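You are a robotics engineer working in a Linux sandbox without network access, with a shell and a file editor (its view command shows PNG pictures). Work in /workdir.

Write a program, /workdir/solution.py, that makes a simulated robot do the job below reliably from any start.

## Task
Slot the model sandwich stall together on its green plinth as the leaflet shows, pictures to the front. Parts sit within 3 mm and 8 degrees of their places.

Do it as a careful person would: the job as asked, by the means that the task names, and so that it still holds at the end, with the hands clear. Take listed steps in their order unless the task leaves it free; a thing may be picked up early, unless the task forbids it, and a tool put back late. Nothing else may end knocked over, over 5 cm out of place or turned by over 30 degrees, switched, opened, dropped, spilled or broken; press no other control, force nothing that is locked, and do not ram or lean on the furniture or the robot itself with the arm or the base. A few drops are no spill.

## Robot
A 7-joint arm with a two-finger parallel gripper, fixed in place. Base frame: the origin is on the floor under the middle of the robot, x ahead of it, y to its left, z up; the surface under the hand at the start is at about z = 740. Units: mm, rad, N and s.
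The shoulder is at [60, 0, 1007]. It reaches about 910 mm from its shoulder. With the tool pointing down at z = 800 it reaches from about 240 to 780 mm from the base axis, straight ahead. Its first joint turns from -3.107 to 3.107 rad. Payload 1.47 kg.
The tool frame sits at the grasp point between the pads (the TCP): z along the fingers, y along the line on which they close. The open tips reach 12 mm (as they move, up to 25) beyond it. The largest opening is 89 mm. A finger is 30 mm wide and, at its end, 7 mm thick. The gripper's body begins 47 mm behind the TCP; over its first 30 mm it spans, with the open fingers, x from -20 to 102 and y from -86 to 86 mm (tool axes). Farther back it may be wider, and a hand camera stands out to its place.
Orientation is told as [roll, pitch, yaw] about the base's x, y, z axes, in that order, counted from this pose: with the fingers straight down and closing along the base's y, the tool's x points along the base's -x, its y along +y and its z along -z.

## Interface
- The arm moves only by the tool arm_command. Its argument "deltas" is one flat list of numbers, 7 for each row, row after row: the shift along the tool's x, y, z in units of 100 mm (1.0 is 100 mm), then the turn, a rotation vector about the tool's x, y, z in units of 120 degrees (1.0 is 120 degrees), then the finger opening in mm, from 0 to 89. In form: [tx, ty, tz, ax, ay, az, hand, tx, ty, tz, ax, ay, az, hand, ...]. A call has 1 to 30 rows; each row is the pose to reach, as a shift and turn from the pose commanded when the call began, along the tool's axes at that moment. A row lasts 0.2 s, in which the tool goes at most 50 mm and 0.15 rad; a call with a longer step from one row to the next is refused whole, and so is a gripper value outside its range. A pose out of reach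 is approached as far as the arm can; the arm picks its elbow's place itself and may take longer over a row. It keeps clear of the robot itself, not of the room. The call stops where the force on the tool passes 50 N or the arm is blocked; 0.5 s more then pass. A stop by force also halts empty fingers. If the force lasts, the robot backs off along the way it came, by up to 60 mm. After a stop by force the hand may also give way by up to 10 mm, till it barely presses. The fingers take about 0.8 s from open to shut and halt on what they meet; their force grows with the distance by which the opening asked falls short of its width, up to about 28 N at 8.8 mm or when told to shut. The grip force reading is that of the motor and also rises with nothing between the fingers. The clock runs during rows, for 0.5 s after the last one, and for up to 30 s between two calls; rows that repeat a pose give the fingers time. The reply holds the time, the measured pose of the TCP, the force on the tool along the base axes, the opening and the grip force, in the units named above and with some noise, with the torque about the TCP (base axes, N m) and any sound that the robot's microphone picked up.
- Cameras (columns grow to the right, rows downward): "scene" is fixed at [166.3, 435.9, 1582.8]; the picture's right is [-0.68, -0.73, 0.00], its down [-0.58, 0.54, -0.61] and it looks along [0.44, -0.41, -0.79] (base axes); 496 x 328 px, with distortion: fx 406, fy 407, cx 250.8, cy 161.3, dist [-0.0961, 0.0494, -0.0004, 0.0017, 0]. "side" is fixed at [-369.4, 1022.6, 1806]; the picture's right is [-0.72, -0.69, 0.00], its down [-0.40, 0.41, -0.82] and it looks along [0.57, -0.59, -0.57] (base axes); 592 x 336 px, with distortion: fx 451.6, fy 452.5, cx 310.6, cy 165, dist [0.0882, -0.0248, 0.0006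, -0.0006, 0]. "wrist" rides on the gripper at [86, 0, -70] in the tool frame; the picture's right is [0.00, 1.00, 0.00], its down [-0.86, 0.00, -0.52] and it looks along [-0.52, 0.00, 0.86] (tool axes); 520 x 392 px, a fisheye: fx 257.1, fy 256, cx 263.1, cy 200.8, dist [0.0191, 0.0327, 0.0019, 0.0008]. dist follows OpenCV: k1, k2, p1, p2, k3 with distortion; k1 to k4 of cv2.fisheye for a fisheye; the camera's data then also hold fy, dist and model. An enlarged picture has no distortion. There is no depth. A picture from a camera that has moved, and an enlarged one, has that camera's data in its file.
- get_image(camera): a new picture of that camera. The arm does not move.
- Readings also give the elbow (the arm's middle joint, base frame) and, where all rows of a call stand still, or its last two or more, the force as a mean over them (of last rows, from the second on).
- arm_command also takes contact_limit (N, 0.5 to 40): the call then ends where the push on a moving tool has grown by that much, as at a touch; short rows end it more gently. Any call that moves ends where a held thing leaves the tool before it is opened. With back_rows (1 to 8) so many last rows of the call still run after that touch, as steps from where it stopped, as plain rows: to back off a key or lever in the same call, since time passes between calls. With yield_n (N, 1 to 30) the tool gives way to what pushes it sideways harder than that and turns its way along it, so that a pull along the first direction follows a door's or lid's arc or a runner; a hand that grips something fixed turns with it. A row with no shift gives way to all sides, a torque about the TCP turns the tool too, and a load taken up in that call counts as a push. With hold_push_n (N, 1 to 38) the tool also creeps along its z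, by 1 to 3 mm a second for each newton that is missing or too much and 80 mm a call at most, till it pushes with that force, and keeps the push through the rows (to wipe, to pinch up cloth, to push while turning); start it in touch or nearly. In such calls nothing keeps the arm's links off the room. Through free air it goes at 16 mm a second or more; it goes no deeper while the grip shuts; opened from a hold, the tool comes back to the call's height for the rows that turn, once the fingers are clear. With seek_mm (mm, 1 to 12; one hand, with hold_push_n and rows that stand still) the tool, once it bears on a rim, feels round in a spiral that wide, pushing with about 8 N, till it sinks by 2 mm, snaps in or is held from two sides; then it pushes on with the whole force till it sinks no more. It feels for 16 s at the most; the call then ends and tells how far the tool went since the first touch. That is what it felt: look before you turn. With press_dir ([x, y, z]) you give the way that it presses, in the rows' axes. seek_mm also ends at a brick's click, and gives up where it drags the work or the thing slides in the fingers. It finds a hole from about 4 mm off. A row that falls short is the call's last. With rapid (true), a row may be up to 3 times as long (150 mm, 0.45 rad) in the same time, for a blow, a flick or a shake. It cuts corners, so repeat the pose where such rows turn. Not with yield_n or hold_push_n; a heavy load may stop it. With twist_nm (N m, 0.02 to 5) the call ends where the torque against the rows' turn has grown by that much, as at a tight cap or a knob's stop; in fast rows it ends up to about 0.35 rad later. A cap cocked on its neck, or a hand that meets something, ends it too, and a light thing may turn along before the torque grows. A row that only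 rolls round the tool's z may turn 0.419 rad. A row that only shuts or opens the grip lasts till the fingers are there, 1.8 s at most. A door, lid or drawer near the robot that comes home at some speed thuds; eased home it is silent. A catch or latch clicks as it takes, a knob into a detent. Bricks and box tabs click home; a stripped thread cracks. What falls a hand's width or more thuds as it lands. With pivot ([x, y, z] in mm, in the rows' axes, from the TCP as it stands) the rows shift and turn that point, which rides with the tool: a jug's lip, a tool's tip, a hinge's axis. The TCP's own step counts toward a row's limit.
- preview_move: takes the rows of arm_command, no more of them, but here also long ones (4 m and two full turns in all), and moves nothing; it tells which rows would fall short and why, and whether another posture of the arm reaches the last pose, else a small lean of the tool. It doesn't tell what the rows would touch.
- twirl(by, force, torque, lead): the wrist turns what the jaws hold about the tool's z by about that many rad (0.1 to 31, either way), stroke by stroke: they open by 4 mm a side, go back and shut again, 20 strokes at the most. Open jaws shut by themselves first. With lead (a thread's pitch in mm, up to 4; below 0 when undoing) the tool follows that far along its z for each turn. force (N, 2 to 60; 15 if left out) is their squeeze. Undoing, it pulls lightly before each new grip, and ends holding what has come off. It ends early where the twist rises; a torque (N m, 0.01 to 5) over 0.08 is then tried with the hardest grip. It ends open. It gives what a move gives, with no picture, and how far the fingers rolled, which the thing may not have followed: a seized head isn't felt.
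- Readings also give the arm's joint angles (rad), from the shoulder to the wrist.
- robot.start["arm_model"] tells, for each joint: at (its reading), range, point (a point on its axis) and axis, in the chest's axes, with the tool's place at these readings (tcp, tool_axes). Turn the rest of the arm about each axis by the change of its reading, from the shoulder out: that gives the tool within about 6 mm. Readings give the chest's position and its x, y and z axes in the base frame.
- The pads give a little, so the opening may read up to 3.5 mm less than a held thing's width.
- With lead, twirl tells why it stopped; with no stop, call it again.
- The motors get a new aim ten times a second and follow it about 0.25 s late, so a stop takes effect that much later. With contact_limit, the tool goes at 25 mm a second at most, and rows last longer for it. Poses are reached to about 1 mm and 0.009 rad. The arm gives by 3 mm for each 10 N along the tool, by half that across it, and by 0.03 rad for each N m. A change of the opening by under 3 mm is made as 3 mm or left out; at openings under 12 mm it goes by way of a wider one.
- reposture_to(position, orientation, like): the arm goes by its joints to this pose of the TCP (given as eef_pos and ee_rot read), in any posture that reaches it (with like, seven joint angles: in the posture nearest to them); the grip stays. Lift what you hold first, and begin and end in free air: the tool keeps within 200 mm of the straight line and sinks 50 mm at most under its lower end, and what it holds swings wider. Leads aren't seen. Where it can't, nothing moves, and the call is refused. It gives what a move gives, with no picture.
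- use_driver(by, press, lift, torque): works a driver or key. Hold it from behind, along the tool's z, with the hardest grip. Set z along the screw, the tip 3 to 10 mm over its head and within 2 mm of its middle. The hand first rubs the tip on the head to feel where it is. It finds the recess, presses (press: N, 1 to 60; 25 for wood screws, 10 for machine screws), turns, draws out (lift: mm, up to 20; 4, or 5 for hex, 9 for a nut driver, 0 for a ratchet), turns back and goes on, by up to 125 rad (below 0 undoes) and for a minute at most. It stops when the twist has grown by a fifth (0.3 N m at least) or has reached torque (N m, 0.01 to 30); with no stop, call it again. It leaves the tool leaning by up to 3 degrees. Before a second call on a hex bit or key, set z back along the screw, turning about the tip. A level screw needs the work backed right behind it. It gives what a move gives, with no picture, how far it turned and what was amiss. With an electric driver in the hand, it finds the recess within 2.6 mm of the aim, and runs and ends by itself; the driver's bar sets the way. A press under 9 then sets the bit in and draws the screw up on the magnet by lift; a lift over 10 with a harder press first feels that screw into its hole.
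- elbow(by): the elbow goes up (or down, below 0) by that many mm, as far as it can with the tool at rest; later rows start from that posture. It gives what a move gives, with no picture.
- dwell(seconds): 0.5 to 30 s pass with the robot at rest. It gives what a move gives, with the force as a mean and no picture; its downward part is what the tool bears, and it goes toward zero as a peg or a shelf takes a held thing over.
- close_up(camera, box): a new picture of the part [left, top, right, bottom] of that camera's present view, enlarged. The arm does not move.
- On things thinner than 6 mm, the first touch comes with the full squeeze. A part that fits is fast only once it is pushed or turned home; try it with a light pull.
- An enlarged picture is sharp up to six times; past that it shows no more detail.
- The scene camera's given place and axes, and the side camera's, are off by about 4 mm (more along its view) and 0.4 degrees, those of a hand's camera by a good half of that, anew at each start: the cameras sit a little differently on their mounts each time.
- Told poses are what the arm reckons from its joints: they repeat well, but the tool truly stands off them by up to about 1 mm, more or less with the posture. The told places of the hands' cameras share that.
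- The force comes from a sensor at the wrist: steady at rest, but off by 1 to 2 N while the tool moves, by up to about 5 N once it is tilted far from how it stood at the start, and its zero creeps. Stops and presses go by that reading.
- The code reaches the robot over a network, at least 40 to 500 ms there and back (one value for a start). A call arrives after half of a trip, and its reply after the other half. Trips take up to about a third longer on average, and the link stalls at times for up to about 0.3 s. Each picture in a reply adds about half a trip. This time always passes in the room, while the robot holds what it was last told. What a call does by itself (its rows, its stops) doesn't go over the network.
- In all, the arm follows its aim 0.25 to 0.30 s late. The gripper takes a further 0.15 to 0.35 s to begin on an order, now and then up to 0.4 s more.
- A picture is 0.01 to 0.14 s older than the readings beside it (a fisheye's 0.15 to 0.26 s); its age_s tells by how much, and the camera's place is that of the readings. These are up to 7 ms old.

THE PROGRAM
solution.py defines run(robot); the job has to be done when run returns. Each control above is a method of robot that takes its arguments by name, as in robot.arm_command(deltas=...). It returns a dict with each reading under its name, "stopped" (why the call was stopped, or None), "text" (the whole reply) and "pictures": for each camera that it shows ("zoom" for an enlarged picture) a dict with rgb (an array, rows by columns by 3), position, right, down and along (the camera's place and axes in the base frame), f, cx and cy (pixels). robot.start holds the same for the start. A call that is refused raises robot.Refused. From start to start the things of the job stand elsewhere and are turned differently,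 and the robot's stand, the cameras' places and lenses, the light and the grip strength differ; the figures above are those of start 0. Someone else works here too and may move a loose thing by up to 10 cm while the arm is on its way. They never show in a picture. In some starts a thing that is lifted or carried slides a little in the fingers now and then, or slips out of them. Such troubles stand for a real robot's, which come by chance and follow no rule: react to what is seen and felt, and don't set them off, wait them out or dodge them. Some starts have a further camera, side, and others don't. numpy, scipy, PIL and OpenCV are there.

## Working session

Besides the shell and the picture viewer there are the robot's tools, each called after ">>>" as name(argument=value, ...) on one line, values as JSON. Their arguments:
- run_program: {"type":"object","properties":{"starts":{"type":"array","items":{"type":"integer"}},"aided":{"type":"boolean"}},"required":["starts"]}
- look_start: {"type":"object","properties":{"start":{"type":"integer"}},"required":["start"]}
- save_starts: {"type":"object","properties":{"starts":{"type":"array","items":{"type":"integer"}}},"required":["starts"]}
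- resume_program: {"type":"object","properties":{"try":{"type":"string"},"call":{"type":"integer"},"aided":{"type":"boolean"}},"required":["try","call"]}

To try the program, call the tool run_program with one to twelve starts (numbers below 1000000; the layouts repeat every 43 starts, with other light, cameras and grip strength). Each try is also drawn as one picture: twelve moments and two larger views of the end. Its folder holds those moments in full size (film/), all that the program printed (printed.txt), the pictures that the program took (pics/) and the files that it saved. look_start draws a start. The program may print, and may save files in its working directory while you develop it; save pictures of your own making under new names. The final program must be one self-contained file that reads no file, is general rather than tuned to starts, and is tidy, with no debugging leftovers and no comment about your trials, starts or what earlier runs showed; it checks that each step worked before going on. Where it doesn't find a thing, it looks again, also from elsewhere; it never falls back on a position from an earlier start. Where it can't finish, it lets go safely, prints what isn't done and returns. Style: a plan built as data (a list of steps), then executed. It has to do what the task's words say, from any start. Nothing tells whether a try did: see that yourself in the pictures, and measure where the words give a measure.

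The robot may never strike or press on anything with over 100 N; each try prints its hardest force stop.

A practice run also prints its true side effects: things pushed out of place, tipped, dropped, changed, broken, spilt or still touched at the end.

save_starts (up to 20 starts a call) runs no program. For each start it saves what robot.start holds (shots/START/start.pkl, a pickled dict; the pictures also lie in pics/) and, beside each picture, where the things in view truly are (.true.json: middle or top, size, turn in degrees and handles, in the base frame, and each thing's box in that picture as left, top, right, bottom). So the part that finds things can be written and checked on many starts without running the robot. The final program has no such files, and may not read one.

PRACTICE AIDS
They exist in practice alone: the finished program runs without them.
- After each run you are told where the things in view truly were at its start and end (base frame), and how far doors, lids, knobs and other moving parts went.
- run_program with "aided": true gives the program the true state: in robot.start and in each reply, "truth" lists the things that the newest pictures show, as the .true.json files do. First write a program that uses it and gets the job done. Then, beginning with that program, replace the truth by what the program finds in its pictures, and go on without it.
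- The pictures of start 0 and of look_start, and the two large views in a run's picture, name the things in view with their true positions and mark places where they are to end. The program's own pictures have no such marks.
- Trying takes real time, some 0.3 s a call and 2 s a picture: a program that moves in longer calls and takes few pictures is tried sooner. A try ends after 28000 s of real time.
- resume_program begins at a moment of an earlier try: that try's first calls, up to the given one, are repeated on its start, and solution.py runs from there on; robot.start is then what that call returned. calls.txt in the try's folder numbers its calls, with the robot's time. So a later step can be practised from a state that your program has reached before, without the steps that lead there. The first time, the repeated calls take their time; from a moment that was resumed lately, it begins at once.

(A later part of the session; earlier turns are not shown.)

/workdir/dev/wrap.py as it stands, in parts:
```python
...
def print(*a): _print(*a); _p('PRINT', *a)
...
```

View /workdir/runs/055_start286/film.png

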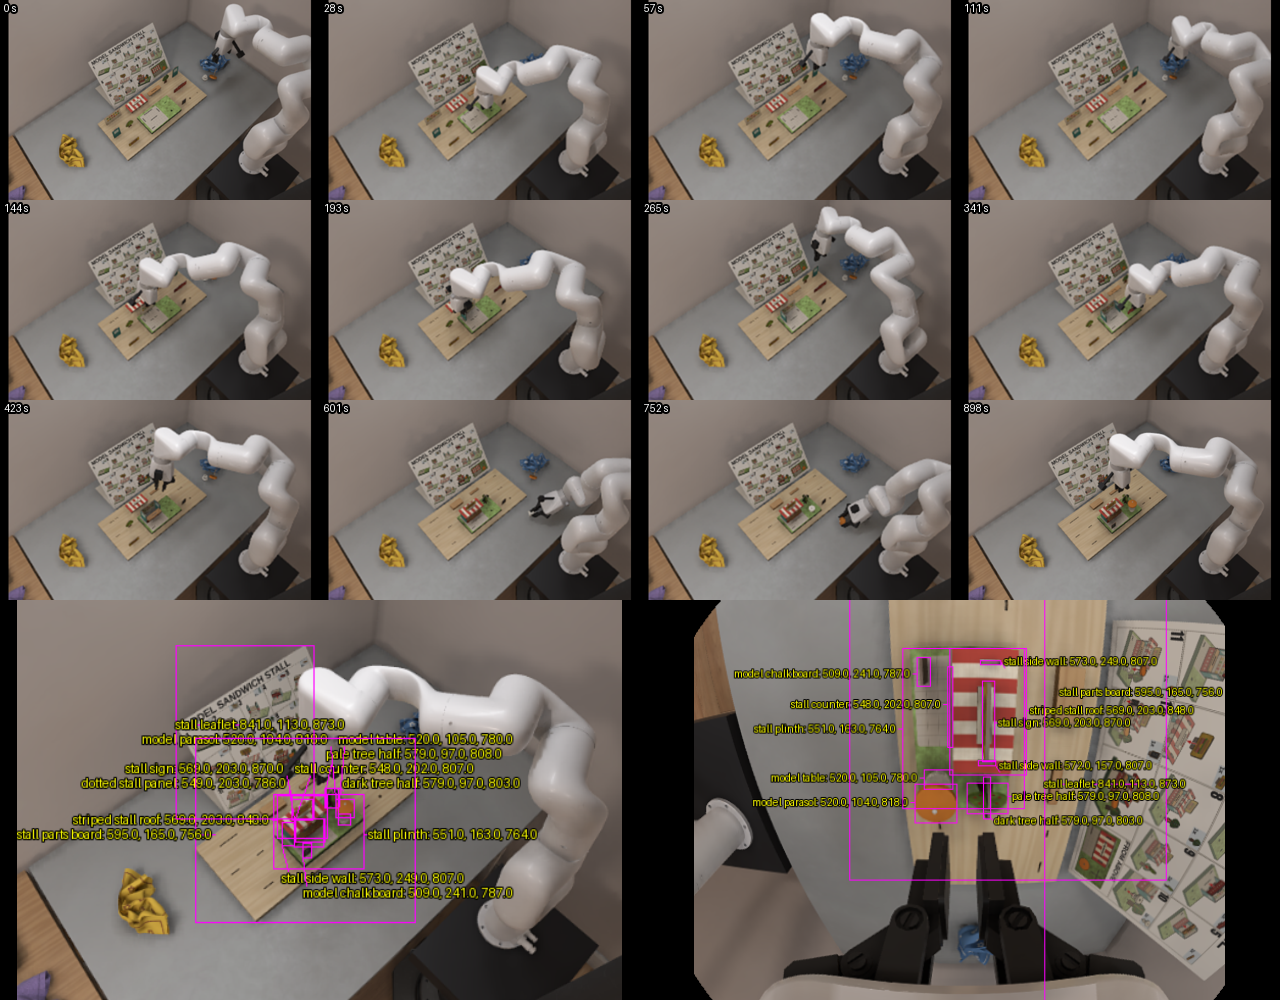

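```bash
cd /workdir && ls runs/055_start286/pics | grep png | wc -l && ls runs/055_start286/pics | head -6 && cat > /tmp/sheet.py <<'E'
import sys,glob,cv2,numpy as np,os
run,a,b,out=sys.argv[1],int(sys.argv[2]),int(sys.argv[3]),sys.argv[4]
fs=sorted(glob.glob(f'runs/{run}/pics/*zoom*.png'))[a:b]
ims=[]
for f in fs:
    im=cv2.imread(f); s=min(200/im.shape[1],170/im.shape[0]); im=cv2.resize(im,None,fx=s,fy=s,interpolation=cv2.INTER_AREA)
    t=np.zeros((170,200,3),np.uint8); t[:im.shape[0],:im.shape[1]]=im[:170,:200]
    cv2.putText(t,os.path.basename(f)[:3],(2,14),0,0.5,(0,255,255),1); ims.append(t)
while len(ims)%7: ims.append(np.zeros((170,200,3),np.uint8))
cv2.imwrite(out,np.vstack([np.hstack(ims[i:i+7]) for i in range(0,len(ims),7)]))
print(len(fs))
E
python3 /tmp/sheet.py 055_start286 12 54 /tmp/s286.png; ls runs/055_start267/pics/*zoom*.png | wc -l; python3 /tmp/sheet.py 055_start267 0 14 /tmp/s267a.png; python3 /tmp/sheet.py 055_start267 55 90 /tmp/s267b.png; python3 -c "
import cv2,numpy as np
cv2.imwrite('/tmp/s267.png',np.vstack([cv2.imread('/tmp/s267a.png'),cv2.imread('/tmp/s267b.png')]))"
```

```text
118
000_scene.json
000_scene.png
000_side.json
000_side.png
000_wrist.json
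000_wrist.png
42
105
14
35
```

View /tmp/s286.png

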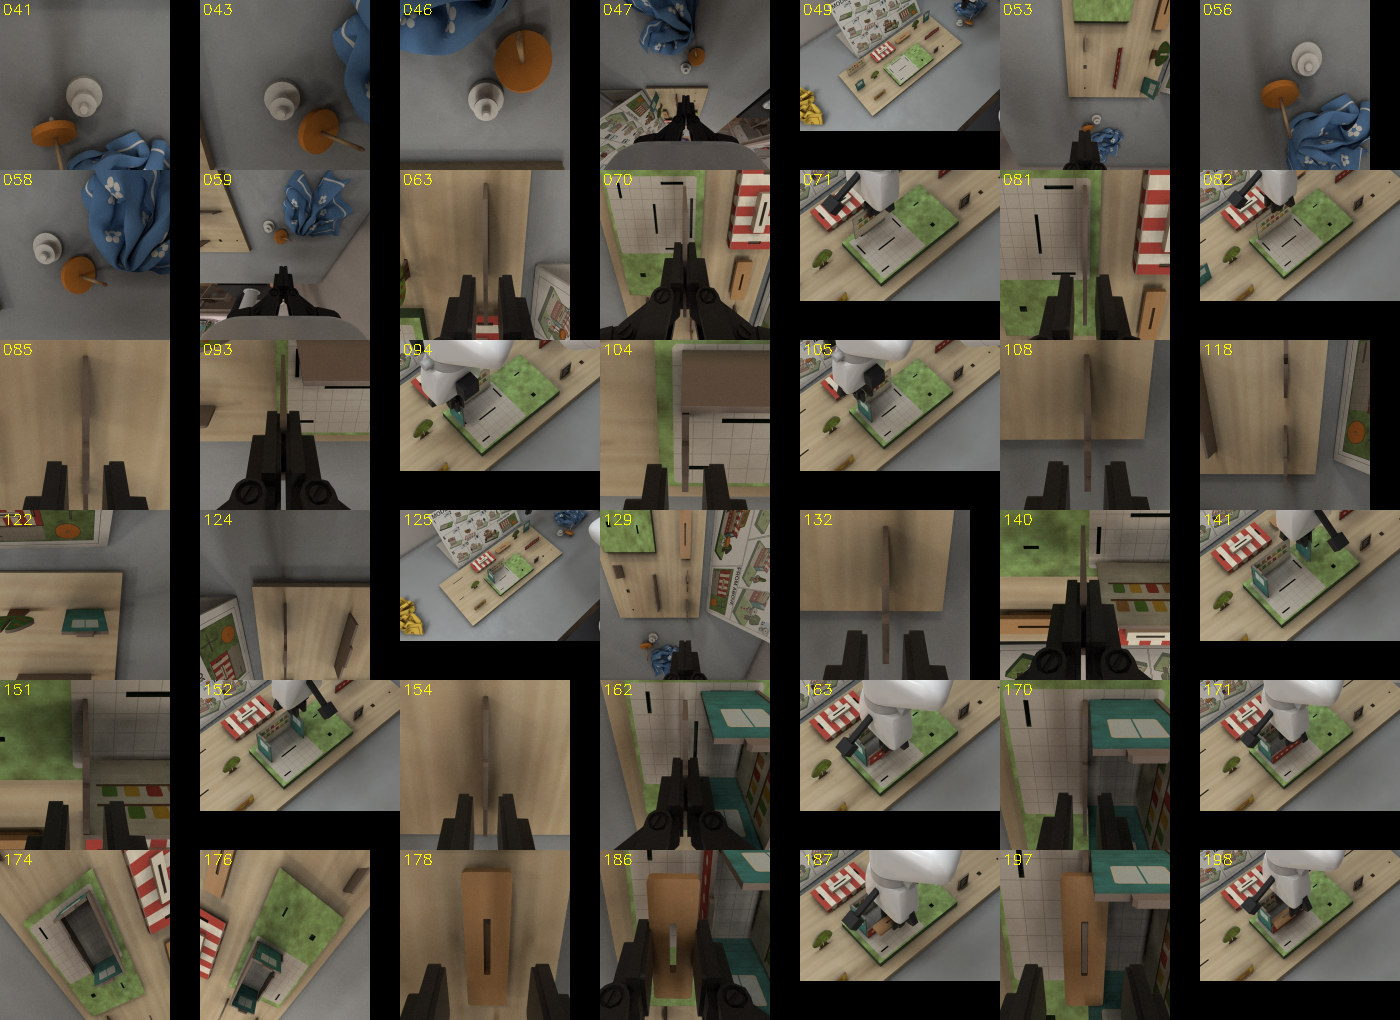

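View /tmp/s267.png

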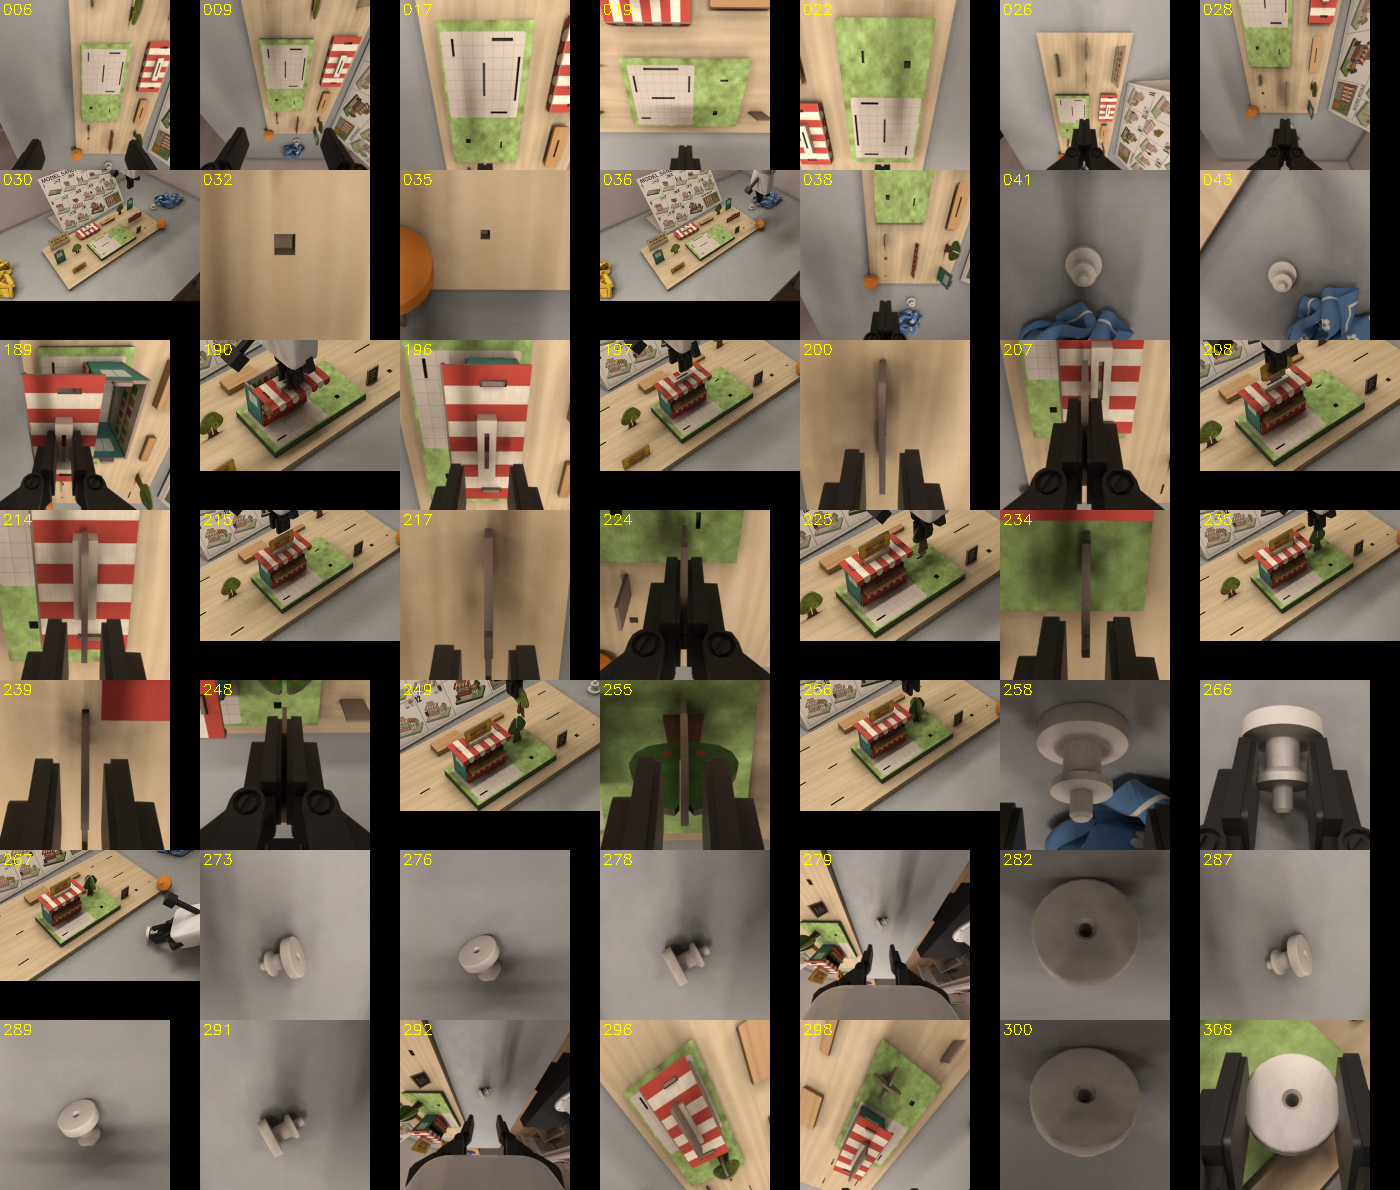

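```bash
cd /workdir && python3 /tmp/sheet.py 055_start259 28 56 /tmp/s259.png && cmp solution.py runs/055_start259/solution.py && echo "the tried file is the present solution.py"
```

```text
28
the tried file is the present solution.py
```

View /tmp/s259.png

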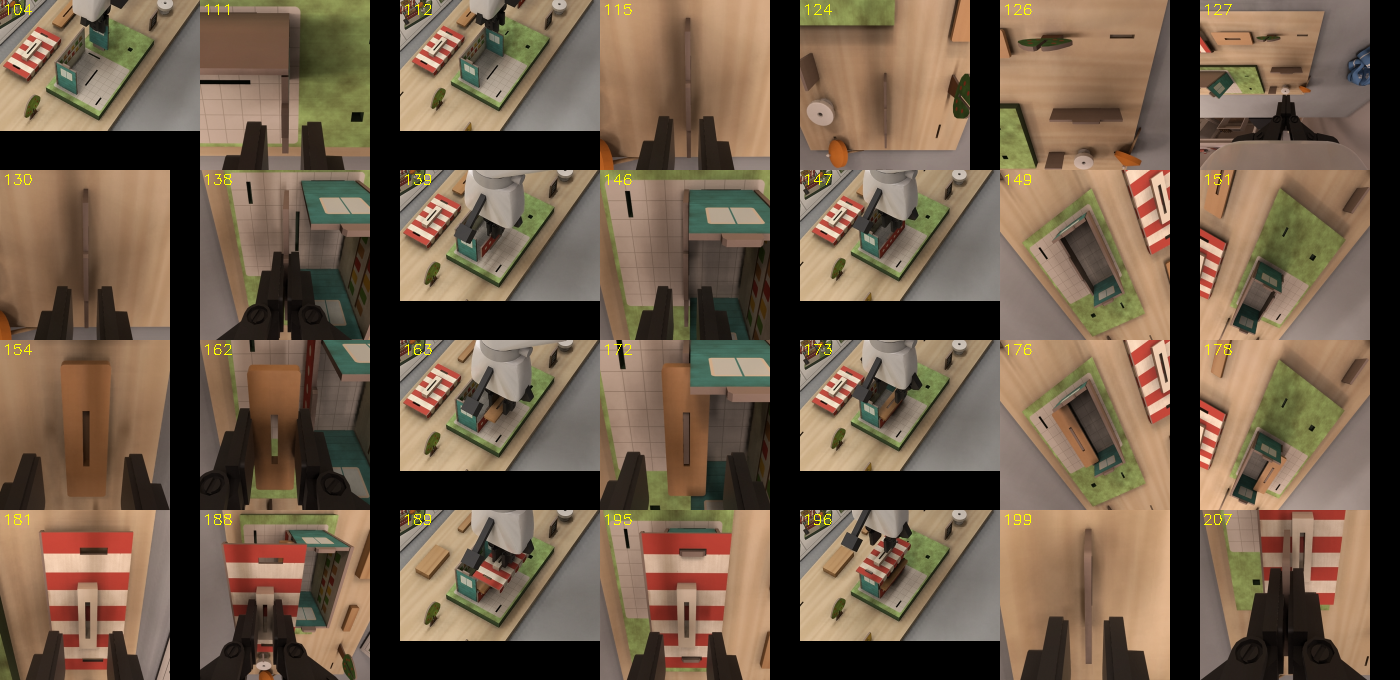

